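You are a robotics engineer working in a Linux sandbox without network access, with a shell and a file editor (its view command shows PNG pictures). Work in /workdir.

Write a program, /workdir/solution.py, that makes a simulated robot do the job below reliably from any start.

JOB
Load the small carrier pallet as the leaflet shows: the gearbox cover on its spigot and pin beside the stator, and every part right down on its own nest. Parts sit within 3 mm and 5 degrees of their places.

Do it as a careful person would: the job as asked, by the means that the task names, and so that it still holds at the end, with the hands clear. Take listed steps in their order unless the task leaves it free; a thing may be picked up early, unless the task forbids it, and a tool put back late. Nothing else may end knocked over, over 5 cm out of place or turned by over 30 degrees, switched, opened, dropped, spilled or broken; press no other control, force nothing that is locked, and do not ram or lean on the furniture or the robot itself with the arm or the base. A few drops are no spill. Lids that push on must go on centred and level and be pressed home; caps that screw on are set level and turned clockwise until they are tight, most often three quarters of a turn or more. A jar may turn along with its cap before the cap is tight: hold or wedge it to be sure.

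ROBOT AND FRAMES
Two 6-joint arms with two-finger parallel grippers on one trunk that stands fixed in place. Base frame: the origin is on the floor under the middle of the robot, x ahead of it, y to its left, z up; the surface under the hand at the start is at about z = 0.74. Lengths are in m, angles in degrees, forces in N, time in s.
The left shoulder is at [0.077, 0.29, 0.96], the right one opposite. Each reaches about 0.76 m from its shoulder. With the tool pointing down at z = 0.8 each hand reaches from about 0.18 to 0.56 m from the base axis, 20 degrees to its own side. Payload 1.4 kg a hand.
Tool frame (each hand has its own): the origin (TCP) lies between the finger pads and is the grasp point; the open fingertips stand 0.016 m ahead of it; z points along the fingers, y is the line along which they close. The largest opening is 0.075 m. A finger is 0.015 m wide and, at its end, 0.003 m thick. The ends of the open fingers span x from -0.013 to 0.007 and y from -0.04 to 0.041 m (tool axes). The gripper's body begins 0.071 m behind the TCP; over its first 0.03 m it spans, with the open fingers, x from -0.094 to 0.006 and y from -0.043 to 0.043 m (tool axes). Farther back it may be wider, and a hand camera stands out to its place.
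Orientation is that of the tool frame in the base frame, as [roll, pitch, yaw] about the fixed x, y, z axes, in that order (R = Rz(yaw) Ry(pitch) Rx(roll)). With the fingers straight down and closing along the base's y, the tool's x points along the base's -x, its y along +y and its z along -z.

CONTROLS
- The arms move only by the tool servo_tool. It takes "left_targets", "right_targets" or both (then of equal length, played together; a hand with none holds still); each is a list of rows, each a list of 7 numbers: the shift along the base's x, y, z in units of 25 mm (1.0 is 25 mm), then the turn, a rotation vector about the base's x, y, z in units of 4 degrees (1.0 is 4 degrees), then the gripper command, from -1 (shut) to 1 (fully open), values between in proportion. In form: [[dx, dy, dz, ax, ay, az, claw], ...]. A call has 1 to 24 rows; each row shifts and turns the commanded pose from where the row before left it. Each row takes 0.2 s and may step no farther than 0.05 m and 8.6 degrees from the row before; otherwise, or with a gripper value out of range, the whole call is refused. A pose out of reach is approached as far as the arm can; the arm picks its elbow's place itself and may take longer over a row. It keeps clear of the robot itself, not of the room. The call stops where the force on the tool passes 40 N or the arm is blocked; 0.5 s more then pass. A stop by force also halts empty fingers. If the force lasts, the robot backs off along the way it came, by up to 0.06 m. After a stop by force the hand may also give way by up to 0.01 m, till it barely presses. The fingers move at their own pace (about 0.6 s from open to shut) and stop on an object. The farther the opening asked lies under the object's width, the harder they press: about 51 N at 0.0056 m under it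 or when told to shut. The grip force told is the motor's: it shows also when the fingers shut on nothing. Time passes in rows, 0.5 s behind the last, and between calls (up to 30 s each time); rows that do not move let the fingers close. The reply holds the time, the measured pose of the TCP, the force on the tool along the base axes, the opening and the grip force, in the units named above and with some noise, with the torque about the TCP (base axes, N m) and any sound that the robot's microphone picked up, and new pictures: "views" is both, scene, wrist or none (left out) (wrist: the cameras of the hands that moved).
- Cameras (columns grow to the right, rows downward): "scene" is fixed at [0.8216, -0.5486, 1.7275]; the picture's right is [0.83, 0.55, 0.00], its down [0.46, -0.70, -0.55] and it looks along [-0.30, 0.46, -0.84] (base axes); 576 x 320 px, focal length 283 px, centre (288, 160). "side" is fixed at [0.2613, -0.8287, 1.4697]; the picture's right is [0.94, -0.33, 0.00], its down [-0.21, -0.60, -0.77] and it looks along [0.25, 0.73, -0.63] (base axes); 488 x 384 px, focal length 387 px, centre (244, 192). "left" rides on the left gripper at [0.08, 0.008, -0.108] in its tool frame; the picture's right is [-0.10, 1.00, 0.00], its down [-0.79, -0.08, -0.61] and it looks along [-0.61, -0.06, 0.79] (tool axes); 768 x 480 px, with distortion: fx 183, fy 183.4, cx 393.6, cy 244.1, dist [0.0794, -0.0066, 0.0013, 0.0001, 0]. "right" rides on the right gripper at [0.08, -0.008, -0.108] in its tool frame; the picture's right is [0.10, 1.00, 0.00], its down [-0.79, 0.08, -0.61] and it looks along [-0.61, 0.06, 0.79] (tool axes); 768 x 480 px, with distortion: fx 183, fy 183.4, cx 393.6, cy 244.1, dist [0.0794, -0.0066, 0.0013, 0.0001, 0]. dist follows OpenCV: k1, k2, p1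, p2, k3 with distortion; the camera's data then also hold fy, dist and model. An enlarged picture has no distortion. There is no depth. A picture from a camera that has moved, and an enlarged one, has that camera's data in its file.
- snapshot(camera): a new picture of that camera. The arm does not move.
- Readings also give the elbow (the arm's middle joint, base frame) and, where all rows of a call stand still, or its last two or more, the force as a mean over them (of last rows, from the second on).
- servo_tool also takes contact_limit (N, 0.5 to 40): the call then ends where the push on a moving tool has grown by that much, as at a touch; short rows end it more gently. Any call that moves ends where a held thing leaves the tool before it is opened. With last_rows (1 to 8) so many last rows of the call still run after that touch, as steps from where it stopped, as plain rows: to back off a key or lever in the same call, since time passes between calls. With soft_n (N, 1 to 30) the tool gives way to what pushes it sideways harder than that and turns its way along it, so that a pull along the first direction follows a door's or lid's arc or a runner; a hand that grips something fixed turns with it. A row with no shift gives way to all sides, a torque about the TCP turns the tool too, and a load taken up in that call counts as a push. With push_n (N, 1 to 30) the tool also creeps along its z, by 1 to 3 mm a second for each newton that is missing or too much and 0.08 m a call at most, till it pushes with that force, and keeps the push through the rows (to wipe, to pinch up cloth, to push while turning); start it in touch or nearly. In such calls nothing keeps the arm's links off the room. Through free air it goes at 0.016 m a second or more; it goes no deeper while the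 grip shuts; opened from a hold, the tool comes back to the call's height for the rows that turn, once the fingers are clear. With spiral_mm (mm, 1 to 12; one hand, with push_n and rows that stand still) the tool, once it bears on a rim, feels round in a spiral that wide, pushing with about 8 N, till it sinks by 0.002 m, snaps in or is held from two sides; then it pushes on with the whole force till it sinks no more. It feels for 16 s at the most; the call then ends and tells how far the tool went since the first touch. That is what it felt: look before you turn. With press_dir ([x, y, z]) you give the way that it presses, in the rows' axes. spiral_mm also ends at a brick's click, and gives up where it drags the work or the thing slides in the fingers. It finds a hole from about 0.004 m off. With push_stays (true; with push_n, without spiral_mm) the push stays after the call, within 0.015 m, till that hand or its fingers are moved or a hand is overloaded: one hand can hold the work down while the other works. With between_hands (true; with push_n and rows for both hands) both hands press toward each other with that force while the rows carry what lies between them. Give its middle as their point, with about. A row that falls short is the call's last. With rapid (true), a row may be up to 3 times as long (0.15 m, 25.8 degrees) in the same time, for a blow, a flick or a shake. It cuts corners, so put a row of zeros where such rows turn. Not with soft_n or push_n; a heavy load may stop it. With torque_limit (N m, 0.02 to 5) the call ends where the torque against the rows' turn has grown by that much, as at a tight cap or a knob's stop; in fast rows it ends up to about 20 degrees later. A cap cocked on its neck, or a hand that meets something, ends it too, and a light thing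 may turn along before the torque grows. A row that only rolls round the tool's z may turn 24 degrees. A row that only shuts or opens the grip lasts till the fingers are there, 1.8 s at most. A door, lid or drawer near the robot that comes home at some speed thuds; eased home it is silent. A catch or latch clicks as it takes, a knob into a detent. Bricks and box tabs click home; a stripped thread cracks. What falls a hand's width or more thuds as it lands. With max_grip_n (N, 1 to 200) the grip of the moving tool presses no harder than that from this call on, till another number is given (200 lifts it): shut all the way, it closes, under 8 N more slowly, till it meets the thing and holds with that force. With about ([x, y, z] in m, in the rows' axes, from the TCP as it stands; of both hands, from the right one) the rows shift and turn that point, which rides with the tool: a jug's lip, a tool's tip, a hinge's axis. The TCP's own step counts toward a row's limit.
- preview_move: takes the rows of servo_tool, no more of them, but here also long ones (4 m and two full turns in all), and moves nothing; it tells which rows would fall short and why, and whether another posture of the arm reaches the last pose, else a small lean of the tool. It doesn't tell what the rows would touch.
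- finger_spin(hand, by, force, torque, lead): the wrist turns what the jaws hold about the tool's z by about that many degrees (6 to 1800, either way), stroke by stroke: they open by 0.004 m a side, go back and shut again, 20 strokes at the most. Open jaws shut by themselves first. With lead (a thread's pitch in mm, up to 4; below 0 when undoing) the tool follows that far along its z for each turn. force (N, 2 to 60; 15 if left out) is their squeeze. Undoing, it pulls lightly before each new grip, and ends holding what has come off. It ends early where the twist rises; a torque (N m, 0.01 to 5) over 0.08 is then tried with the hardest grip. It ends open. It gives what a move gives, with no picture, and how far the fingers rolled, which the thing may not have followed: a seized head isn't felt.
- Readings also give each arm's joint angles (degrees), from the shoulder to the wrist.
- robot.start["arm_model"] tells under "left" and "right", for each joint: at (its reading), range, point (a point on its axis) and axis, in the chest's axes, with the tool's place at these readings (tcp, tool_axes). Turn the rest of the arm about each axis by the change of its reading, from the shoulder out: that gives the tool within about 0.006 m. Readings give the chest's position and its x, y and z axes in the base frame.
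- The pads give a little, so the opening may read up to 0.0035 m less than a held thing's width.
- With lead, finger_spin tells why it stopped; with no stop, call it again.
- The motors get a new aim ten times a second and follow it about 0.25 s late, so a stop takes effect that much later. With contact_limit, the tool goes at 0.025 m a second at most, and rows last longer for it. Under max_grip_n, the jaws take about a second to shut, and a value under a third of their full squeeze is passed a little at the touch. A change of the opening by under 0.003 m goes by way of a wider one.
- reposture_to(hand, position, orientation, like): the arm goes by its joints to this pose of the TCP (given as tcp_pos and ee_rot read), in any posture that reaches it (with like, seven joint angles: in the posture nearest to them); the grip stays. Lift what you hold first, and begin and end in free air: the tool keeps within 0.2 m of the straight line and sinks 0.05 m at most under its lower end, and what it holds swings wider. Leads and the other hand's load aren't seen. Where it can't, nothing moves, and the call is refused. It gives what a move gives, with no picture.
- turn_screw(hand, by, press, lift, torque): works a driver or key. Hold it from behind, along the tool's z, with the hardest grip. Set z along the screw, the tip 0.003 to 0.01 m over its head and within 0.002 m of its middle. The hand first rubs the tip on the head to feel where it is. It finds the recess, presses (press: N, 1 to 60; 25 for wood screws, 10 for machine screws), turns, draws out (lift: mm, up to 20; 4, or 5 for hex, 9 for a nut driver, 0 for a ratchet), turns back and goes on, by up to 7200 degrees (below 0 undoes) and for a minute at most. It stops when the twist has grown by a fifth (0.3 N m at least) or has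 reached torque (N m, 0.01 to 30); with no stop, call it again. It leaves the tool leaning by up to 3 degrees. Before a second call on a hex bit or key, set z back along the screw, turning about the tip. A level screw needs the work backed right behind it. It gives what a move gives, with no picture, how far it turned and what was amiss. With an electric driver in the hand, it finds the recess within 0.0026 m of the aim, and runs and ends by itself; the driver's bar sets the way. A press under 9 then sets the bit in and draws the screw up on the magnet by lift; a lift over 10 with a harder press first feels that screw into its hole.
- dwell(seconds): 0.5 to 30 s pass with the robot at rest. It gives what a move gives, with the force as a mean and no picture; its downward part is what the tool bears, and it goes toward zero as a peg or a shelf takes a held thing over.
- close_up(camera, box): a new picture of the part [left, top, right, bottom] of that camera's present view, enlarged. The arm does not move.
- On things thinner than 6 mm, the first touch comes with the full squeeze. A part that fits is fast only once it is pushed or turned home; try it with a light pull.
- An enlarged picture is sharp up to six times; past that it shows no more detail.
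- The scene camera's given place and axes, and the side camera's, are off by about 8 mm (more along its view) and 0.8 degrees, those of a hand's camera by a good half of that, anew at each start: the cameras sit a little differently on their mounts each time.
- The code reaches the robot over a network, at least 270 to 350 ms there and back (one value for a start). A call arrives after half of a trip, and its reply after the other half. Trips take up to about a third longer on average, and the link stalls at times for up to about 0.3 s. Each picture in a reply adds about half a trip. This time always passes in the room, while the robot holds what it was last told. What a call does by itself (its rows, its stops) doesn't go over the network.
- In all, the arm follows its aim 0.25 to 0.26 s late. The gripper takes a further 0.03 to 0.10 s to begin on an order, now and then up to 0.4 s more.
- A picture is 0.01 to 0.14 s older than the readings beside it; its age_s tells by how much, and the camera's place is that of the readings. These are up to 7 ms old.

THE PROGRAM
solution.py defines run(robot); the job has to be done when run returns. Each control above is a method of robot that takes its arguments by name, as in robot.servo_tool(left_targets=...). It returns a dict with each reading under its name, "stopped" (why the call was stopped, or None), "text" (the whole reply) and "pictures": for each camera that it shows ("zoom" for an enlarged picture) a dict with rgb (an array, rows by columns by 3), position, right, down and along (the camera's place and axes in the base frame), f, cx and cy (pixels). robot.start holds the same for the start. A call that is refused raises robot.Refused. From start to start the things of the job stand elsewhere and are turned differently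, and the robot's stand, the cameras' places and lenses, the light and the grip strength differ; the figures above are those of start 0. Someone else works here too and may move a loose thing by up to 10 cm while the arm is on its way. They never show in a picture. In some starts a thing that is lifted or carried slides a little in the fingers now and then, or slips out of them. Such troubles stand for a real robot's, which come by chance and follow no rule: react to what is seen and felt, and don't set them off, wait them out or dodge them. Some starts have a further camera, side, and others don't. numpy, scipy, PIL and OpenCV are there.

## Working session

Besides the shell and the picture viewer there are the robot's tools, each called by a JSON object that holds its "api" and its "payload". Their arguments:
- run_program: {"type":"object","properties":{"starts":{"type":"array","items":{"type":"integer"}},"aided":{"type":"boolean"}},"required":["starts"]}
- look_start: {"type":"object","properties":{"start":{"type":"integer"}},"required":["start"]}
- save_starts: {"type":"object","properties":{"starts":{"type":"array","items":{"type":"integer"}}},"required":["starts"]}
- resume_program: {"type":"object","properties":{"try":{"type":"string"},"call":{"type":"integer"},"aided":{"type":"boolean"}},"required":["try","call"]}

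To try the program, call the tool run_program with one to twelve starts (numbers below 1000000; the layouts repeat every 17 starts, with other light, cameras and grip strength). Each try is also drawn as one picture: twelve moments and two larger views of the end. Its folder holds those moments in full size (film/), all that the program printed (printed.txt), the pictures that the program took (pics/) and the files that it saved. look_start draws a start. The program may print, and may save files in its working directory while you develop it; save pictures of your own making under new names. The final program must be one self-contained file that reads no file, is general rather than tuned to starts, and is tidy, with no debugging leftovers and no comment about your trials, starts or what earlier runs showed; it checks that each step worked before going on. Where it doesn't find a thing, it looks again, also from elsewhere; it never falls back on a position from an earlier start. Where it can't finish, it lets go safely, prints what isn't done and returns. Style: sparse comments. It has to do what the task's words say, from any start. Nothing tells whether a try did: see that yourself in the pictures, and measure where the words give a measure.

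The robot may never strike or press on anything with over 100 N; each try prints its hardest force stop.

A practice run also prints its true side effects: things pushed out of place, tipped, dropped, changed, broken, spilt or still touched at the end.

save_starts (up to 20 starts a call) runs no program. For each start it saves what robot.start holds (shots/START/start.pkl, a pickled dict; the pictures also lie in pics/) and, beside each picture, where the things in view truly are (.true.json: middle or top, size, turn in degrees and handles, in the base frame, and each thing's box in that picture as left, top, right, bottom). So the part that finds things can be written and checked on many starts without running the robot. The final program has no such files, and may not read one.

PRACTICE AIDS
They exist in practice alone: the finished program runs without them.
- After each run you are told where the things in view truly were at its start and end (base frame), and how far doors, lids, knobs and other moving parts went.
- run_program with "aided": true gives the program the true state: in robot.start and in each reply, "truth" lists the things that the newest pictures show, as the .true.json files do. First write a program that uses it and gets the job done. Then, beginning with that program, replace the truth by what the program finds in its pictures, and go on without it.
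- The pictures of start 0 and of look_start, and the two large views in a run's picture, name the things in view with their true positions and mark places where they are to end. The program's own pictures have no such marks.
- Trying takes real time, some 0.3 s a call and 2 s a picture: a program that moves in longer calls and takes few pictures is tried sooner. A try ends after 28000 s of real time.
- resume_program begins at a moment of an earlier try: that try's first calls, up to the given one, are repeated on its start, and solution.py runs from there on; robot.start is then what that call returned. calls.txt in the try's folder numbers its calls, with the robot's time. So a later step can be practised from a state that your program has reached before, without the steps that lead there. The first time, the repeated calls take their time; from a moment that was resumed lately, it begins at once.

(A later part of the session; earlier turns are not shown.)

```bash
cd /workdir; cat src/a_geom.py src/b_shape.py src/c_models.py
```

```text
"""Loads the small carrier pallet.

Things are found by fitting models of their edges to the hand cameras' pictures. The pallet is the reference:
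each sight of it corrects the arm's readings, and each part is measured in the fingers before it is set down.
"""
from collections import namedtuple
from contextlib import suppress
from copy import copy

import cv2
import numpy as np
from scipy.spatial.transform import Rotation

MM = 0.001
DEG = np.pi / 180
TABLE = 0.74
UP = np.array([0.0, 0.0, 1.0])


# ---------------------------------------------------------------- geometry

def rot(vector):
    return cv2.Rodrigues(np.asarray(vector, float))[0]


def rotvec(R):
    return Rotation.from_matrix(R).as_rotvec()


def rx(a):
    return rot([a, 0, 0])


def ry(a):
    return rot([0, a, 0])


def rz(a):
    return rot([0, 0, a])


def pose(R=np.eye(3), p=(0, 0, 0)):
    T = np.eye(4)
    T[:3, :3], T[:3, 3] = R, p
    return T


def inv(T):
    return pose(T[:3, :3].T, -T[:3, :3].T @ T[:3, 3])


def apply(T, points):
    return np.asarray(points) @ T[:3, :3].T + T[:3, 3]


def shifted(T, shift):
    return pose(T[:3, :3], T[:3, 3] + shift)


def nudged(T, step):
    return pose(rot(step[3:6]) @ T[:3, :3], T[:3, 3] + step[:3])


def difference(A, B):
    """The step (shift, turn) that takes pose B to pose A."""
    return np.r_[A[:3, 3] - B[:3, 3], rotvec(A[:3, :3] @ B[:3, :3].T)]


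def norm(v):
    return np.linalg.norm(v, axis=-1)


def unit(v):
    return v / (norm(v)[..., None] + 1e-12)


def wrap(a, period=2 * np.pi):
    return (a + period / 2) % period - period / 2


def heading(a):
    return np.array([np.cos(a), np.sin(a), 0])


def bearing_of(v):
    return np.arctan2(v[1], v[0])


def yaw_of(T):
    return np.arctan2(T[1, 0] - T[0, 1], T[0, 0] + T[1, 1])


def tilt_of(T):
    return np.arccos(np.clip(T[2, 2], -1, 1))


# -------------------------------------------------------------- kinematics

SHOULDER_OUT, UPPER_ARM, FOREARM, ELBOW_BEND = 0.02, 0.264, np.hypot(0.245, 0.06), np.arctan2(0.06, 0.245)
WRIST, FLANGE_TO_TCP = 0.074, np.array([0.044, 0, 0.1663])
Q_MIN = np.array([-148, -88, 22, -88, -88, -118]) * DEG
Q_MAX = np.array([148, 118, 175, 88, 88, 118]) * DEG
STRAIGHTEST = 36 * DEG  # With a straighter elbow the arm gets hard to steer.


def shoulder(side):
    return np.array([0.06, 0.3 if side == "left" else -0.3, 0.96])


def frames(side, q):
    """The six joint frames and the tool frame."""
    steps = [(rz(q[0]), shoulder(side)), (ry(q[1]), [SHOULDER_OUT, 0, 0]), (ry(q[2]), [0, 0, UPPER_ARM]),
             (ry(q[3]), [-0.06, 0, 0.245]), (rx(q[4]), [0, 0, WRIST]), (rz(q[5]), [0, 0, 0]),
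             (np.eye(3), FLANGE_TO_TCP)]
    chain = [np.eye(4)]
    for step in steps:
        chain.append(chain[-1] @ pose(*step))
    return chain[1:]


def forward(side, q):
    return frames(side, q)[-1]


def jacobian(side, q, point=(0, 0, 0)):
    chain = frames(side, q)
    axes = np.array([F[:3, k] for F, k in zip(chain, (2, 1, 1, 1, 0, 2))])
    levers = apply(chain[-1], point) - np.array([F[:3, 3] for F in chain[:6]])
    return np.vstack([np.cross(axes, levers).T, axes.T])


def weight_torques(side, q):
    """The torques that the links' weights put on the joints."""
    chain = frames(side, q)[:6]
    masses = np.array([0, 1.3, 1.0, 0.45, 0.37, 0.7])
    middles = np.array([apply(F, c) for F, c in zip(chain, np.c_[[0, 0, -0.05, 0, 0, 0], np.zeros(6), [0, 0.13, 0.12, 0.05, 0.03, 0.08]])])
    moments = np.array([masses[j:] @ (middles[j:] - chain[j][:3, 3]) for j in range(6)])
    axes = np.array([F[:3, k] for F, k in zip(chain, (2, 1, 1, 1, 0, 2))])
    return 9.81 * (moments[:, 0] * axes[:, 1] - moments[:, 1] * axes[:, 0])


def inverse(side, T):
    """Joint angles of one or many tool poses; out of reach, the elbow comes out straight."""
    x, y, z = np.moveaxis(T[..., :3, 3] - T[..., :3, :3] @ FLANGE_TO_TCP - shoulder(side), -1, 0)
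    q0 = np.arctan2(y, x)
    c, s = np.cos(q0)[..., None], np.sin(q0)[..., None]
    ahead, across = c * T[..., 0, :] + s * T[..., 1, :], c * T[..., 1, :] - s * T[..., 0, :]
    pitch = np.arctan2(ahead[..., 2], T[..., 2, 2]) % (2 * np.pi)
    q4, q5 = -np.arcsin(np.clip(across[..., 2], -1, 1)), np.arctan2(across[..., 0], across[..., 1])
    out, up = np.hypot(x, y) - SHOULDER_OUT - WRIST * np.sin(pitch), z - WRIST * np.cos(pitch)
    c = (out ** 2 + up ** 2 - UPPER_ARM ** 2 - FOREARM ** 2) / (2 * UPPER_ARM * FOREARM)
    bend = np.arccos(np.clip(c, -1, 1))
    q1 = np.arctan2(out, up) - np.arctan2(FOREARM * np.sin(bend), UPPER_ARM + FOREARM * np.cos(bend))
    q2 = bend + ELBOW_BEND
    return np.stack([q0, q1, q2, pitch - q1 - q2, q4, q5], -1)


def tool_axes(yaw, tilt=0.0):
    """Fingers closing level, pointing down but for a tilt toward the yaw's heading."""
    return rz(yaw) @ ry(np.pi - tilt)


# ------------------------------------------------------------------ shapes

class Shape:
    """The edges of a thing and the solids that hide them; built in mm, kept in m."""

    def __init__(self, spacing=2.5):
        self.spacing = spacing
        self.points, self.tangents = np.zeros((0, 3)), np.zeros((0, 3))
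        self.sides, self.drums, self.boxes = np.zeros((0, 4)), np.zeros((0, 6)), np.zeros((0, 6))

    def _edge(self, points, tangents):
        self.points = np.vstack([self.points, points * MM])
        self.tangents = np.vstack([self.tangents, tangents])
        return self

    def ring(self, r, z, at=(0, 0), arc=(0, 360)):
        share = (arc[1] - arc[0]) / 360
        n = int(np.ceil(share * np.clip(2 * np.pi * r / self.spacing, 10, 72)))
        a = (arc[0] + (np.arange(n) + 0.5) / n * share * 360) * DEG
        c, s = np.cos(a), np.sin(a)
        return self._edge(np.c_[at[0] + r * c, at[1] + r * s, 0 * a + z], np.c_[-s, c, 0 * a])

    def path(self, corners, sparse=1):
        corners = np.array(corners, float)
        for a, b in zip(corners, corners[1:]):
            n = max(int(norm(b - a) / self.spacing / sparse), 1)
            self._edge(a + np.outer((np.arange(n) + 0.5) / n, b - a), np.tile(unit(b - a), (n, 1)))
        return self

    def solid(self, r, z0, z1, at=(0, 0), bore=0):
        self.drums = np.vstack([self.drums, np.array([*at, z0, z1, r, bore]) * MM])
        return self

    def wall(self, r, z0, z1, at=(0, 0)):
        n = max(int((z1 - z0) / self.spacing), 1)
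        for z in z0 + (np.arange(n) + 0.5) / n * (z1 - z0):
            self.sides = np.vstack([self.sides, np.array([[*at, z, r], [*at, z, -r]]) * MM])
        return self

    def drum(self, r, z0, z1, at=(0, 0), bore=0, chamfer=0):
        self.solid(r, z0, z1 - chamfer, at, bore).wall(r, z0, z1 - chamfer, at).ring(r, z0, at).ring(r, z1 - chamfer, at)
        if chamfer:
            self.solid(r - chamfer, z0, z1, at).ring(r - chamfer, z1, at)
        return self.ring(bore, z1, at) if bore else self

    def box(self, x0, x1, y0, y1, z0, z1):
        self.boxes = np.vstack([self.boxes, np.array([x0, y0, z0, x1, y1, z1]) * MM])
        return self

    def block(self, x0, x1, y0, y1, z0, z1):
        top = [(x0, y0, z1), (x1, y0, z1), (x1, y1, z1), (x0, y1, z1), (x0, y0, z1)]
        return self.box(x0, x1, y0, y1, z0, z1).path(top, sparse=3)

    def hides(self, points, eye, skin=-0.3 * MM):
        """Which points lie behind the solids, seen from the eye (all in the shape's frame)."""
        ray = (eye - points + 1e-9)[:, None, :]
        hidden = np.zeros(len(points), bool)
        if len(self.drums):
            D = self.drums
            za, zb = [(z - points[:, 2:]) / ray[..., 2] for z in (D[:, 2] - skin, D[:, 3] + skin)]
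            t0, t1 = np.maximum(np.minimum(za, zb), 0), np.minimum(np.maximum(za, zb), 1)
            off, run = points[:, None, :2] - D[:, :2], ray[..., :2]
            a, b, c = (run * run).sum(-1), (off * run).sum(-1), (off * off).sum(-1)
            near, first, last = [a * t * t + 2 * b * t + c for t in (np.clip(-b / a, t0, t1), t0, t1)]
            in_bore = (D[:, 5] > 0) & (np.maximum(first, last) < (D[:, 5] - skin) ** 2)
            hidden |= ((t1 > t0) & (near < (D[:, 4] + skin) ** 2) & ~in_bore).any(1)
        if len(self.boxes):
            ta, tb = [(c - points[:, None]) / ray for c in (self.boxes[:, :3] - skin, self.boxes[:, 3:] + skin)]
            hidden |= (np.maximum(np.minimum(ta, tb).max(-1), 0) < np.minimum(np.maximum(ta, tb).min(-1), 1)).any(1)
        return hidden

    def distance(self, points):
        """How far points lie outside the solids."""
        P, D, B = points[:, None], self.drums, self.boxes
        out = np.hypot(P[..., 0] - D[:, 0], P[..., 1] - D[:, 1]) - D[:, 4]
        over = np.maximum(P[..., 2] - D[:, 3], D[:, 2] - P[..., 2])
        gaps = [norm(np.maximum(g, 0)) + np.minimum(g.max(-1), 0)
                for g in (np.stack([out, over], -1), np.maximum(B[:, :3] - P, P - B[:, 3:]))]
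        return np.hstack(gaps).min(1)

    def skin(self):
        """Points on the outside of the drums, as spheres without a radius."""
        points = np.array([[x, y, z] + r * heading(a) for x, y, z0, z1, r, _ in self.drums for z in (z0, z1)
                           for a in np.linspace(0, 2 * np.pi, int(np.clip(r / 0.002, 3, 18)), endpoint=False)])
        return np.pad(points[self.distance(points) > -1e-4], ((0, 0), (0, 1)))

    def edges(self, eye):
        """All edge points and their tangents, with the drums' silhouettes as seen from the eye."""
        r, to_eye = self.sides[:, 3:], eye[:2] - self.sides[:, :2]
        lean = np.minimum(abs(r) / norm(to_eye)[:, None], 1)
        way = unit(to_eye)
        rim = self.sides[:, :2] + abs(r) * lean * way + r * np.sqrt(1 - lean ** 2) * way[:, ::-1] * [-1, 1]
        return (np.vstack([self.points, np.c_[rim, self.sides[:, 2]]]),
                np.vstack([self.tangents, np.tile(UP, (len(rim), 1))]))


# ------------------------------------------------------------------ models

PLATE, RAIL, PLATE_HALF = 22.7, 16.5, np.array([144.7, 188.6])
# Nests in mm: place, pad radius, pad top, spigot radius (a cup's bore), spigot top, chamfer.
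NESTS = {"cover": ((68.7, 105.05), 23.8, 37.9, 9.55, 53.4, 3), "stator": ((68.7, -104.9), 47.8, 27.1, 28.4, 38.5, 3),
         "rotor": ((-83, -69.95), 17.9, 41.7, 8.1, 0, 0), "gear": ((-51, 8.1), 15.9, 29.9, 7.43, 46.4, 2),
         "shield": ((-75, 118.1), 25.8, 33.9, 6.9, 46.45, 2), "wide bearing": ((-49.1, -147.9), 14.9, 30, 9.96, 41.45, 2),
         "narrow bearing": ((-113, -147.95), 11.9, 30.1, 7.46, 39.4, 2), "pinion": ((-114.9, 8.1), 15.9, 37.7, 6.1, 0, 0),
         "pin": ((44.05, 7), 8.7, 38, 2.15, 47.5, 2)}
RAILS = [(-109.8, 109.8, 191, 206.7), (-109.8, 109.8, -206.7, -191), (145.7, 159.5, -60.4, 60.4), (-159.5, -145.7, -60.4, 60.4)]


def pallet_shape():
    s = Shape(3).block(*np.outer(PLATE_HALF, [-1, 1]).ravel(), 0, PLATE)
    for at, pad, seat, radius, top, chamfer in NESTS.values():
        s.drum(pad, PLATE, seat, at, bore=0 if top else radius)
        if top:
            s.drum(radius, seat, top, at, chamfer=chamfer)
    for at in (125.35, 125.66), (26.1, 147.8):
        s.drum(6.8, PLATE, 37.8, at)
    for rail in RAILS:
        s.block(*rail, 0, RAIL)
    for a in -1, 1:
        for b in -1, 0, 1:
            s.drum(3.56, PLATE, 26.3, (b * 133.4, a * 178.2))
        for b in -1, 1:
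            s.drum(3.56, RAIL, 20, (b * 84.5, a * 198.7)).drum(3.56, RAIL, 20, (a * 152, b * 40))
    return s


def lugged_rim(s, radius, z, lugs, tip, half):
    """A round rim with pointed lugs, which are listed counter-clockwise."""
    angles = np.unwrap([np.arctan2(y, x) for x, y in lugs + lugs[:1]]) / DEG
    for lug, a, b in zip(np.array(lugs), angles, angles[1:]):
        ends = []
        for way in -1, 1:
            foot = radius * heading((a + way * half) * DEG)[:2]
            turn = bearing_of(foot - lug) - way * np.arccos(tip / norm(foot - lug))
            s.path([(*foot, z), (*(lug + tip * heading(turn)[:2]), z)])
            ends.append(a + wrap(turn - a * DEG) / DEG)
        s.ring(tip, z, lug, ends).ring(radius, z, arc=(a + half, b - half))


def cover_shape():
    s = Shape().solid(59, 0, 18).solid(40, 0, 25).solid(28, 0, 18, (-22, -75)).solid(24, 0, 18, (0, -82))
    s.solid(24, 0, 18, (-34, -45)).drum(19.9, 29.5, 45, bore=16.2).ring(4.2, 24.4, (-24.4, -97.5))
    for at in [(64.7, -6.9), (51.2, -40.2), (29.4, -108.6), (-25, -107.1), (-54.8, -84.7), (-61, -26.5), (-59.8, 26.7),
               (-36.5, 54.2), (-2.3, 65.3), (32.7, 56.5), (57.4, 30.6)]:
        s.drum(5.3, 0.7, 18.4, at, bore=1.8)
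    s.ring(10, 23.5, (5.4, -79.3), (-85, 95)).ring(10, 23.5, (-28.8, -81.4), (95, 275))
    for y in -10, 10:
        s.path([(5.4, y - 79.3, 23.5), (-28.8, y - 81.4, 23.5)])
    return s.path([(-20, 20.4, 31.2), (-56.1, 20.4, 31.2), (-56.1, -17.8, 31.2), (-20, -17.8, 31.2)])


STATOR_LUGS = [(52.0, -42.7), (32.2, 57.3), (-49.3, 37.6), (-46.1, -56.2)]


def stator_shape():
    s = Shape().solid(52, 0, 40, bore=29).solid(55.2, 37.6, 41.2, bore=29).solid(40, 41, 44, bore=29).ring(43.6, 41.2).ring(52.6, 2.6)
    for z in 37.6, 41.2:
        lugged_rim(s, 55.5, z, STATOR_LUGS, 4.4, 14.3)
    for lug in np.array(STATOR_LUGS):
        s.solid(4, 37.6, 41.2, lug).solid(7.5, 37.6, 41.2, lug * (0.5 + 26 / norm(lug)))
        for z in 37.5, 38.5, 39.5:
            s.wall(4.4, z, z + 1.8, lug)
    for z in 11.2, 20.1, 29:
        s.ring(54.1, z).ring(54.1, z - 1.3).solid(53.5, z - 1.2, z - 0.2).wall(52.6, z + 1, z + 6.5)
    for a in np.arange(6) * 60 - 4.4:
        s.ring(47.8, 41.2, arc=(a + 11, a + 49)).ring(50.7, 41.2, arc=(a + 11, a + 49))
    return s.wall(52.6, 3, 8.5)


def shield_shape():
    s = Shape().solid(50.1, 0, 15).drum(14.8, 14.1, 32, bore=7.5).ring(42.3, 15.5)
    lugs = [(57.2, -15.7), (27.4, 47.1), (-34.2, 48.6), (-54.2, 7.4), (-34.3, -48.8), (31.7, -44.8)]
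    lugged_rim(s, 50.6, 15.5, lugs, 4.1, 11.1)
    lugged_rim(s, 50.4, 3.3, lugs, 4.1, 11.1)
    for lug in np.array(lugs):
        s.ring(3.5, 16.3, lug).solid(3.7, 0, 15.2, lug).solid(7, 0, 15.2, lug * (1 - 6 / norm(lug)))
    return s


def rotor_shape():
    return Shape(2).drum(8, 1, 22.4).drum(27, 22.4, 55.5).solid(11.5, 55.5, 63.5).drum(6, 63.5, 84, chamfer=1)


def gear_shape():
    s = Shape(2).solid(29, 0, 10, bore=8.5).ring(25.4, 11.7).drum(15, 12.4, 26, bore=8.5, chamfer=0.5)
    return s.ring(25.4, 0).ring(8.4, 0).ring(7.6, 0.9)


def pinion_shape():
    s = Shape(1.5).drum(6, 1, 13.7).drum(8.5, 13.7, 18).solid(14.5, 19.5, 31).wall(15.5, 20.5, 31).solid(11.3, 18, 33.2)
    for a in np.arange(7) * 2 * np.pi / 7:
        s.path([15.5 * heading(a) + z * UP for z in (20.5, 31)])
    return s.ring(11.3, 33.2).drum(6.95, 33.2, 60, chamfer=1)


def bearing_shape(radius, height, seal, bore):
    s = Shape(2).drum(radius, 0.8, height, bore=bore, chamfer=0.8)
    return s.ring(seal[0], height - 0.35).ring(seal[1], height)


FINGER = np.array([[8.2, 21.3, -50], [8, 6.4, -13.6], [7.7, 1.75, 14], [6.5, 1.5, 15.7], [5.8, -0.1, 16.1], [-8, -0.2, 15],
                   [-48.1, 1.8, -32]])


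def fingers_shape(width):
    s = Shape(2)
    for side in -1, 1:
        s.path((FINGER + [0, width / 2 / MM, 0]) * [1, side, 1])
    return s


def rack_shape():
    s = Shape(1).block(-16.2, 16.2, -55.1, 55.1, 0, 24.7).block(-16, 16, -70.5, 70.5, 0, 4.5)
    s.ring(8.6, 24.7, (0, 38.7)).ring(6.6, 24.7, (0, -38.7))
    return s.drum(3.6, 4.5, 8, (0, -64.3)).drum(3.6, 4.5, 8, (0, 64.3))


def leaflet_shape():
    s = Shape(5).path([(152, 215, 265), (0, 215, 2), (0, -215, 2), (152, -215, 265), (152, 215, 265)])
    for step in range(8):
        s.box(step * 19 - 4, 193, -218, 218, 0, 20 + step * 35)
    return s


def trunk_shape():
    """The robot's beam and shoulders, with the margin that it keeps from itself."""
    return Shape(50).block(-150, 165, -460, 460, 0, 915).block(-150, 130, -370, 370, 0, 1000)


class Thing:
    """T is its pose where known, `period` the turn after which it looks the same, `usual` how well it matches."""

    red, teeth, tilts, nest = 0, 0, (0,), np.eye(4)

    def __init__(self, name, shape, period=0, usual=0.65):
        self.name, self.shape, self.period, self.usual, self.T = name, shape, period * DEG, usual, None
        self.height = shape.points[:, 2].max()
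        self.core = shape.boxes[0, 3] if len(shape.boxes) else shape.drums[:, 4].max()
        self.tall, self.middle = self.height > 2 * self.core, UP * self.height / 2

    def stance(self, R):
        """Its pose when it rests over the origin, turned like this."""
        D = self.shape.drums
        lowest = min(0, *[(D[:, [0, 1, end]] @ R[2] - D[:, 4] * norm(R[2, :2])).min() for end in (2, 3)])
        return pose(R, [*(-R[:2, 2] * self.height / 2), -lowest])

    def stances(self, tilt):
        return [self.stance(rot(heading(way * DEG) * tilt * DEG) @ rz(yaw))
                for way in range(0, 360, 360 if tilt % 180 == 0 else 10 if 45 < tilt < 150 else 45)
                for yaw in np.arange(0, self.period or DEG, 5 * DEG)]

    def rounded(self):
        """The thing with only those edges that look the same at any turn."""
        thing, s = copy(self), copy(self.shape)
        keep = abs((s.points * s.tangents)[:, :2].sum(1)) < 1e-9
        s.points, s.tangents, s.sides = s.points[keep], s.tangents[keep], s.sides[norm(s.sides[:, :2]) == 0]
        thing.shape, thing.period = s, 0
        return thing


class Part(Thing):
    """Grips are (distance from the axis, the fingers' lowest height, width); all lengths are given in mm."""

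    def __init__(self, name, step, shape, grips, weight, period=0, stem=0, red=0, teeth=0, bore=0, middle=(0, 0), usual=0.65):
        super().__init__(name, shape, period, usual)
        at, _, seat, _, top, _ = NESTS[name]
        self.step, self.grips, self.weight, self.teeth = step, np.array(grips) * MM, weight, teeth
        self.stem, self.red, self.bore = stem * MM, red * MM, bore * MM
        self.nest = pose(p=np.array([*at, seat - stem]) * MM)
        self.entry = (stem or top - seat) * MM
        self.middle[:2] = np.array(middle) * MM
        self.lost_at, self.missed = None, []
        # The tilts at which it may come to rest after a fall.
        self.tilts = (0, 10, 20, 32) if period else (0, 20, 48, 68, 90) + ((105, 127) if self.tall else (135, 160, 180) if teeth else (34,))

    def lose(self):
        if self.T is not None:
            self.T, self.lost_at = None, self.T[:3, 3]


def kit():
    """The parts with their steps on the leaflet."""
    walls = [(42.5, 24, 26), (-42.5, 24, 26)]
    return [Part("cover", 2, cover_shape(), [(0, 34.5, 40)], 2.5, period=360, bore=16, middle=(-3, -20), usual=0.49),
            Part("stator", 2, stator_shape(), walls, 4.5, period=360, bore=29),
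            Part("gear", 3, gear_shape(), [(0, 15, 30), (0, 1, 58)], 1.5, teeth=30, usual=0.7),
            Part("rotor", 3, rotor_shape(), [(0, 32, 54), (0, 67, 12)], 3.5, stem=17.7),
            Part("shield", 3, shield_shape(), [(0, 20, 30)], 1.2, period=360, usual=0.56),
            Part("wide bearing", 4, bearing_shape(23.4, 14, (14.3, 19.5), 11), [(0, 3, 47)], 1, red=17),
            Part("narrow bearing", 4, bearing_shape(17.4, 11, (10.7, 14.5), 8.5), [(0, 2.5, 35)], 0.5, red=12.6),
            Part("pinion", 4, pinion_shape(), [(0, 39, 14), (0, 18, 29)], 0.8, stem=13.7, usual=0.6)]
```

```bash
cd /workdir; cat src/d_view.py src/g_plan.py; cat t/s.sh
```

```text
# ---------------------------------------------------------------- pictures

def camera_pose(picture):
    U, _, V = np.linalg.svd(np.c_[picture["right"], picture["down"], picture["along"]])
    return pose(U @ V, picture["position"])


def pixels(picture, T, points):
    """Where points show in a camera's whole, perhaps distorted picture."""
    P = apply(inv(T), points)
    xy = P[..., :2] / np.maximum(P[..., 2:], 0.01)
    k1, k2 = picture.get("dist", (0, 0))[:2]
    r2 = np.minimum((xy * xy).sum(-1, keepdims=True), 6)
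    return xy * (1 + k1 * r2 + k2 * r2 * r2) * picture["f"] + [picture["cx"], picture["cy"]]


def spread(shift, turn):
    """A pose covariance from standard deviations in mm and degrees."""
    return np.diag(np.r_[np.broadcast_to(shift, 3) * MM, np.broadcast_to(turn, 3) * DEG] ** 2)


def carried(cov, lever):
    """A pose covariance, told about a point that lies `lever` from its own."""
    A = np.eye(6)
    A[:3, 3:] = np.cross(np.eye(3), lever).T
    return A @ cov @ A.T


def lookup(image, uv):
    uv = np.asarray(uv, np.float32)
    flat = uv.reshape(-1, 2)
    padded = np.zeros((len(flat) // 1024 + 1) * 2048, np.float32)
    padded[:flat.size] = flat.ravel()
    values = cv2.remap(image, padded.reshape(-1, 1024, 2), None, cv2.INTER_LINEAR)
    return values.reshape((-1,) + image.shape[2:])[:len(flat)].reshape(uv.shape[:-1] + image.shape[2:])


class Fit:
    """A pose found in a picture; `match` is the share of the `count` visible edge points that lie on edges."""

    def __init__(self, T, cov, match=0.0, count=0):
        self.T, self.cov, self.match, self.count = T, cov, match, count


class View:
    """A picture without distortion, its camera pose and its edges."""

    def __init__(self, picture, T=None):
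        self.T = camera_pose(picture) if T is None else T
        self.f, self.centre = picture["f"], np.array([picture["cx"], picture["cy"]]) - 0.5
        self.rgb = np.asarray(picture["rgb"], np.float32)
        self.size = np.array(self.rgb.shape[1::-1])
        self.free = np.zeros(self.rgb.shape[:2], np.float32)
        self.free[3:-3, 3:-3] = 1
        self.others = []
        r, g, b = cv2.split(np.log(self.rgb + 25))
        self.tone = cv2.merge([cv2.GaussianBlur(c, None, s) for c, s in
                               (((r + g + b) / 3, 0.8), (1.3 * (r - b), 1.2), (1.3 * (2 * g - r - b), 1.2))])
        self.gx, self.gy = [cv2.Sobel(self.tone, -1, k, 1 - k) / 8 for k in (1, 0)]
        power = (self.gx ** 2 + self.gy ** 2).sum(-1)
        self.faint = max(2.2 * np.sqrt(np.percentile(power[::3, ::3], 35)), 0.012)
        self.grain = cv2.merge([(self.gx ** 2 - self.gy ** 2).sum(-1), 2 * (self.gx * self.gy).sum(-1)])
        self.grain /= (cv2.dilate(power, np.ones((3, 3))) + 2 * self.faint ** 2)[..., None]
        self.busy = cv2.morphologyEx((power > (2 * self.faint) ** 2).astype(np.float32), cv2.MORPH_CLOSE, np.ones((7, 7)))
        self.cast = np.median((r - g)[::4, ::4])
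        self.blurred = {}

    def project(self, points):
        P = (points - self.T[:3, 3]) @ self.T[:3, :3]
        return P[..., :2] / np.maximum(P[..., 2:], 1e-3) * self.f + self.centre

    def scale(self, point):
        """Pixels per metre at a point."""
        return self.f / max((point - self.T[:3, 3]) @ self.T[:3, 2], 0.03)

    def cover(self, corners, margin):
        """Leaves the hull of these corners out of all fits."""
        pairs = np.array([a + (b - a) * t for a in corners for b in corners for t in (0, 0.25, 0.5)])
        pairs = pairs[(pairs - self.T[:3, 3]) @ self.T[:3, 2] > 0.02]
        hull = cv2.convexHull(self.project(pairs).round().astype(np.int32))
        cv2.fillConvexPoly(self.free, hull, 0)
        cv2.polylines(self.free, [hull], True, 0, int(2 * margin * self.scale(corners.mean(0))) + 3)

    def outline(self, shape, T, cut=True):
        """A shape's visible edge points, with their pixels and their normals in the picture."""
        eye = apply(inv(T), self.T[:3, 3])
        points, tangents = shape.edges(eye)
        keep = ~shape.hides(points, eye)
        points, tangents = apply(T, points), tangents @ T[:3, :3].T
        uv = self.project(points)
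        # Edges that fall on one another count once.
        cells = np.floor(uv / (0.45 * shape.spacing * MM * self.scale(T[:3, 3]))) @ [1, 1j]
        keep[keep] = np.isin(range(keep.sum()), np.unique(cells[keep], return_index=True)[1])
        if cut:
            keep &= lookup(self.free, uv) > 0.5
            for other, at in self.others:
                if other is not shape:
                    back = inv(at)
                    keep[keep] = ~other.hides(apply(back, points[keep]), apply(back, self.T[:3, 3]))
        along = unit(self.project(points + tangents * 1e-4) - uv)
        self.kept = keep  # DEV
        return points[keep], uv[keep], along[keep, ::-1] * [1, -1]

    def grain_at(self, uv, normals, blur):
        """How well edges of these normals agree with the picture at these pixels."""
        level = max(int(round(2 * np.log2(max(blur, 0.1)))), 0)
        if level not in self.blurred:
            sigma = 2 ** (level / 2)
            self.blurred[level] = cv2.GaussianBlur(self.grain * self.free[..., None], None, sigma) * np.hypot(sigma, 1)
        c, s = np.moveaxis(lookup(self.blurred[level], uv), -1, 0)
        nx, ny = normals[..., 0], normals[..., 1]
        return np.minimum(c * (nx * nx - ny * ny) + s * 2 * nx * ny, 0.8)

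    def motion(self, points, origin):
        """The pixels' derivatives by a pose step about the origin: points x 2 x 6."""
        R = self.T[:3, :3]
        P = (points - self.T[:3, 3]) @ R
        by_shift = (R.T[:2] - (P[:, :2] / P[:, 2:])[..., None] * R.T[2]) * (self.f / P[:, 2, None, None])
        return np.concatenate([by_shift, np.cross((points - origin)[:, None], by_shift)], -1)

    def peaks(self, uv, normals, reach):
        """The strongest edges across each edge point: their offsets in pixels and their weights."""
        s = np.arange(-reach - 1, reach + 2)
        at = uv[:, None] + s[:, None] * normals[:, None]
        gx, gy = lookup(self.gx, at), lookup(self.gy, at)
        across = ((gx * normals[:, :1, None] + gy * normals[:, 1:, None]) ** 2).sum(-1)
        aligned = across / ((gx * gx + gy * gy).sum(-1) + 1e-9)
        g = np.sqrt(across)
        a, b, c = g[:, :-2], g[:, 1:-1], g[:, 2:]
        weight = ((b > a) & (b >= c)) * b ** 3 / (b ** 3 + (1.3 * self.faint) ** 3) * aligned[:, 1:-1] ** 3
        weight *= lookup(self.free, at)[:, 1:-1]
        offset = s[1:-1] + np.clip(0.5 * (c - a) / np.maximum(2 * b - a - c, 1e-9), -0.5, 0.5)
        best = np.argsort(-weight * b, 1)[:, :5]
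        return np.take_along_axis(offset, best, 1), np.take_along_axis(weight, best, 1)

    def refine(self, shape, T, cov, start=None, reach=8):
        """Pulls a shape onto the picture's edges; T and cov are what is known beforehand."""
        fit, known = Fit(T if start is None else start, cov), np.linalg.inv(cov)
        while True:
            points, uv, normals = self.outline(shape, fit.T)
            if len(points) < 12:
                return Fit(T, cov)
            J = np.einsum("ni,nij->nj", normals, self.motion(points, fit.T[:3, 3]))
            offset, weight = self.peaks(uv, normals, int(reach) + 1)
            pull, step = known @ difference(T, fit.T), np.zeros(6)
            for sigma in np.geomspace(reach / 2, max(reach / 5, 0.7), 6):
                like = weight * np.exp(-0.5 * ((offset - (J @ step)[:, None]) / sigma) ** 2)
                share = like / (like.sum(1, keepdims=True) + 0.3) / (1.5 * sigma) ** 2
                H = (J.T * share.sum(1)) @ J + known
                step = np.linalg.solve(H, J.T @ (share * offset).sum(1) + pull)
            miss = offset - (J @ step)[:, None]
            match = (weight * np.exp(-0.5 * (miss / 1.2) ** 2)).max(1).mean()
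            fit = Fit(nudged(fit.T, step), np.linalg.inv(H), match, len(points))
            if reach <= 2.5:
                return fit
            reach = max(reach * 0.6, 2.5)

    def search(self, shape, T, cov, tries=3):
        """Finds a shape anywhere within what cov allows, by sliding it over the picture first."""
        points, uv, normals = self.outline(shape, T)
        if len(points) < 12:
            return Fit(T, cov)
        thin = slice(None, None, len(points) // 300 + 1)
        M = self.motion(points[thin], T[:3, 3])
        _, sizes, ways = np.linalg.svd(M.reshape(-1, 6) @ np.linalg.cholesky(cov) / np.sqrt(len(M)), full_matrices=False)
        pitch = np.clip(np.sqrt(sizes[0] * sizes[1]) / 7, 1.5, 4)
        pitch = max(pitch, (sizes[:3].prod() / 30) ** (1 / 3))
        counts = (2.8 * sizes[:3] / pitch / [1, 1, 1.5]).astype(int)
        grid = np.stack(np.meshgrid(*[np.linspace(-2.8, 2.8, 2 * n + 1) * (n > 0) for n in counts]), -1).reshape(-1, 3)
        grid = grid[norm(grid) < 3.3]
        steps = grid @ ways[:3] @ np.linalg.cholesky(cov).T
        moved = uv[thin] + np.einsum("nij,kj->kni", M, steps, optimize=True)
        score = self.grain_at(moved, normals[thin], pitch * 0.7).mean(1) - 0.002 * norm(grid) ** 2
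        fits, top = [], score.max()
        while len(fits) < tries and score.max() >= top - 0.35 * abs(top):
            k = score.argmax()
            fits.append(self.refine(shape, T, cov, nudged(T, steps[k]), max(2 * pitch, min(2 * sizes[3], 12), 5)))
            score[norm((grid - grid[k]) * sizes[:3]) < 3 * pitch] = -9
        return max(fits, key=lambda fit: fit.match)


# ----------------------------------------------------------------- planning

PINCH = np.array([0, 0, 10]) * MM
TURNS = np.arange(0, 360, 5) * DEG
REGRASP = 5
FARTHEST = 0.716
TABLE_HALF = np.array([0.35, 0.61])
Move = namedtuple("Move", "cost arm grasp grip target")


def hand_spheres(width):
    corners = np.array([(8, 0, -45), (8, 0, 0), (8, 21, -50), (8, 6.4, -14), (7, 2, 15.5), (-8, 2.5, 15), (-68, 3, -54), (-25, 16, -50)])
    finger = np.vstack([np.linspace(a, b, n, endpoint=False) for a, b, n in zip(corners, corners[1:], (2, 1, 3, 3, 2, 9, 2))])
    fingers = [(x, side * (y + width / 2 / MM), z, 0) for side in (-1, 1) for x, y, z in [*finger, (-14, 10, -30)]]
    body = [(x, y, -79, 12) for x in (-86, -58, -30, -2) for y in (-36, -12, 12, 36)] + [(-2, y, -97, 12) for y in (-30, 0, 30)]
    rest = [(-44, 0, -130, 38), (-44, 0, -170, 38), (15, 0, -140, 14), (40, 0, -135, 12), (65, 0, -128, 12), (88, 0, -118, 21)]
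    return np.array(fingers + body + rest) * MM


def clearance(poses, spheres, obstacles, floor=TABLE):
    """How far spheres carried at each of these poses stay from the obstacles and the table."""
    points = np.einsum("nij,mj->nmi", poses[:, :3, :3], spheres[:, :3]) + poses[:, None, :3, 3]
    gaps = np.minimum(points[..., 2] - floor + 0.01 * (spheres[:, 3] == 0), 0.1)
    for shape, T in obstacles:
        local = apply(inv(T), points)
        near = ((local > shape.points.min(0) - [0.06, 0.06, 0.3]) & (local < shape.points.max(0) + 0.06)).all(-1)
        gaps[near] = np.minimum(gaps[near], shape.distance(local[near]))
    return (gaps - spheres[:, 3]).min(1)


def opening_for(grip):
    offset, _, width = grip
    return min(width + (30 if offset else 18) * MM, WIDEST)


def grasp_pose(part, grip, tilt):
    """The tool's pose in the part's frame; a finger in the bore is centred there."""
    offset, lowest, _ = grip
    ahead = 0
    if offset:
        lowest += 0.006 * np.clip((tilt / DEG - 40) / 15, 0, 1)
        ahead = 0.5 * (part.height + 0.002 - lowest) * np.tan(tilt) - 0.006 * np.sin(tilt)
    z = lowest + 0.007 * abs(np.sin(tilt)) + 0.006 * max(np.cos(tilt), 0)
    return pose(tool_axes(0, tilt), [ahead, offset, z]) @ pose(p=-PINCH)


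class Grasps:
    """All ways to hold a part, by grip, tilt and turn."""

    def __init__(self, part):
        turns = np.array([pose(rz(a)) for a in TURNS])
        self.part, self.lying, self.upturned = part, tilt_of(part.T) > 55 * DEG, part.teeth and tilt_of(part.T) > 110 * DEG
        tilts = (np.r_[-129, 129] if self.upturned else np.r_[-105:-70:15, 30:70:5, 75:110:15] if self.lying else np.r_[-25:70:5]) * DEG
        self.poses = np.array([[turns @ grasp_pose(part, grip, tilt) for tilt in tilts] for grip in part.grips])
        hand = hand_spheres(0)
        gap = clearance(self.poses.reshape(-1, 4, 4), hand[hand[:, 3] > 0], [(part.shape, np.eye(4))], floor=-1)
        self.allowed = gap.reshape(self.poses.shape[:3]) > 0.003
        for allowed, (offset, _, width) in zip(self.allowed, part.grips):
            if offset:
                # The outer finger belongs well between two lugs.
                outer = TURNS + np.sign(offset) * np.pi / 2
                allowed &= np.min([abs(wrap(outer - bearing_of(lug))) for lug in STATOR_LUGS], 0) > 32 * DEG
                allowed[tilts < 0] = False
            elif width < 1.2 * part.core:
                # On a shaft, the fingers' broad sides must not reach back to the body.
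                allowed[(tilts < -70 * DEG) | (tilts > 95 * DEG)] = False

    def costs(self, arm, T, obstacles):
        """How awkward each grasp is with the part at T; infinite where it is impossible."""
        tools = T @ self.poses
        typical = np.array([0, 65, 55, 15, 0, 0]) * DEG
        q = inverse(arm.side, inv(arm.base(arm.x)) @ tools) - arm.bends(typical, arm.x)
        room = np.minimum(q - Q_MIN, Q_MAX - q) / DEG
        room[..., 2] = (q[..., 2] - STRAIGHTEST) / DEG
        cost = ((np.array([8, 8, 13, 8, 8, 8]) / np.maximum(room, 1)) ** 2).sum(-1)
        cost += (q[..., 5] / 3) ** 2 + (q[..., 4] / 1.2) ** 2
        cost += (np.arccos(np.clip(-tools[..., 2, 2], -1, 1)) / np.where(tools[..., 2, 0] > 0, 0.4, 0.7)) ** 2
        for missed in self.part.missed:
            alike = norm((self.poses - missed) / [0.3, 0.3, 0.3, 0.01]) < 1
            cost += 2 * (alike.all(-1) if self.part.period else alike[..., 2])
        too_flat = (tools[..., 2, 0] > (0.9 if self.upturned else 0.53)) | (abs(tools[..., 2, 1]) > 0.5) | (tools[..., 2, 2] > -0.35)
        cost[(room.min(-1) < 4) | ~self.allowed | too_flat] = np.inf
        for k, grip in enumerate(self.part.grips):
            fine = np.isfinite(cost[k])
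            gap = clearance(tools[k][fine], hand_spheres(opening_for(grip)), obstacles)
            cost[k][fine] += np.where(gap > 0.002, (0.012 / np.maximum(gap, 0.002)) ** 2, np.inf)
            cost[k] += 1.5 * (grip[2] != self.part.grips[0, 2])
        return cost


def best_of(costs):
    index = np.unravel_index(costs.argmin(), costs.shape)
    return costs[index], index


def any_turn(costs):
    """The costs with the part turned by each of TURNS, along a new first axis."""
    return np.array([np.roll(costs, -k, -1) for k in range(len(TURNS))])


def plan_move(part, arms, pallet, obstacles, aside=False):
    """The next move of a part: onto its nest if one grasp serves, else to a place for a new grasp."""
    grasps, nest = Grasps(part), pallet @ part.nest
    here = {arm: grasps.costs(arm, part.T, obstacles) for arm in arms}
    there = {arm: grasps.costs(arm, nest, obstacles) for arm in arms}
    moves = [Move(np.inf, None, None, None, None)]

    def consider(arm, costs, targets):
        cost, (turn, *index) = best_of(here[arm] + costs)
        moves.append(Move(cost, arm, grasps.poses[tuple(index)], part.grips[index[0]], targets[turn]))

    for arm in [] if aside else arms:
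        consider(arm, there[arm][None] if part.period else any_turn(there[arm]), [nest @ pose(rz(a)) for a in TURNS])
    ideal = min(c.min() for c in here.values()) + min(c.min() for c in there.values())
    if min(move.cost for move in moves) >= ideal + REGRASP + 2:
        skin, stance = part.shape.skin(), np.eye(4)
        if grasps.upturned:
            # No grasp turns a part right over, so it is let go just above the table, leaning enough to land upright.
            _, (_, k, turn) = best_of(np.min(list(here.values()), 0))
            stance = shifted(part.stance(ry((66 if k else -66) * DEG) @ rz(-TURNS[turn])), UP * 0.026)
        elif grasps.lying:
            flatten = rot(unit(np.cross(UP, part.T[:3, 2])) * (np.pi / 2 - tilt_of(part.T)))
            stance = part.stance(flatten @ part.T[:3, :3])
        ends = {arm: there[arm] if part.period else there[arm].min(-1, keepdims=True) for arm in arms}
        for spot in grid(-0.28, 0.11, -0.54, 0.55, 0.06).reshape(-1, 3):
            T = pallet @ pose(p=spot)
            way = norm(T[:3, 3] - part.T[:3, 3]) + norm(T[:3, 3] - nest[:3, 3])
            if way > norm(part.T[:3, 3] - nest[:3, 3]) + (0.3 if grasps.lying and part.tall else 0.7):
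                continue
            turned = np.array([T @ pose(rz(a)) @ stance for a in TURNS[::6 if grasps.lying else 1]])
            gaps = clearance(turned, skin, obstacles, floor=0)
            gaps[[(abs(apply(inv(pallet) @ S, skin[:, :3])[:, :2]) > TABLE_HALF).any() for S in turned]] = 0
            if gaps.max() < 0.015:
                continue
            at = {arm: np.array([grasps.costs(arm, S, obstacles) for S in turned]) if grasps.lying
                  else any_turn(grasps.costs(arm, T, obstacles)) for arm in arms}
            onward = np.min([(at[arm] + ends[arm]).min((1, 2, 3)) for arm in arms], 0)
            onward = np.minimum(onward, 0 if grasps.upturned else onward.min() + 2 * REGRASP) + REGRASP + 3 * way
            onward += np.where(gaps > 0.015, (0.025 / np.maximum(gaps, MM)) ** 2, np.inf)
            for arm in arms:
                consider(arm, at[arm] + onward[:, None, None, None], turned)
    move = min(moves, key=lambda move: move.cost)
    print("plan", part.name, "%.1f/%.1f here %.1f" % (move.cost, ideal, min(c.min() for c in here.values())), *([move.arm.side, "tilt %.0f" % (180 - tilt_of(move.grasp) / DEG), move.grip[::2] / MM, np.r_[apply(inv(pallet), move.target[:3, 3]) / MM, yaw_of(inv(pallet) @ move.target) / DEG].round(), *[move.arm.solve(T @ move.grasp) // DEG for T in (part.T, move.target)]] if move.arm else []))  # DEV
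    return move


def hook_pose(part, T, arm, roll):
    """Shut fingers reaching over the near rim into the bore, as steeply as the arm's length allows."""
    outward = bearing_of(T[:3, 3] - shoulder(arm.side))
    for tilt in np.arange(30, 66) * DEG:
        tip = apply(T, UP * (part.height - 0.4 * part.bore)) - heading(outward) * 0.15 * part.bore
        tool = pose(tool_axes(outward, tilt) @ rz(roll), tip) @ pose(p=-UP * 0.016)
        if arm.solve(tool)[2] > STRAIGHTEST + 10 * DEG:
            break
    return tool
#!/bin/sh
# summary of the latest run of each given start
for s in "$@"; do d=$(ls -d /workdir/runs/*_start$s | tail -1); echo "== $d"; grep -v -e '  tap' -e '  down' -e '^  #' -e '  slid' -e '  shut' $d/out.txt | sed 's/stopped in row//;s/(the readings.*one//;s/; the commanded.*one//;s/\. / /g' | sed '/^plan/s/\] \[[^]]*\] \[[^]]*\]$/]/' | cut -c1-150 | head -${N:-40}; done
```

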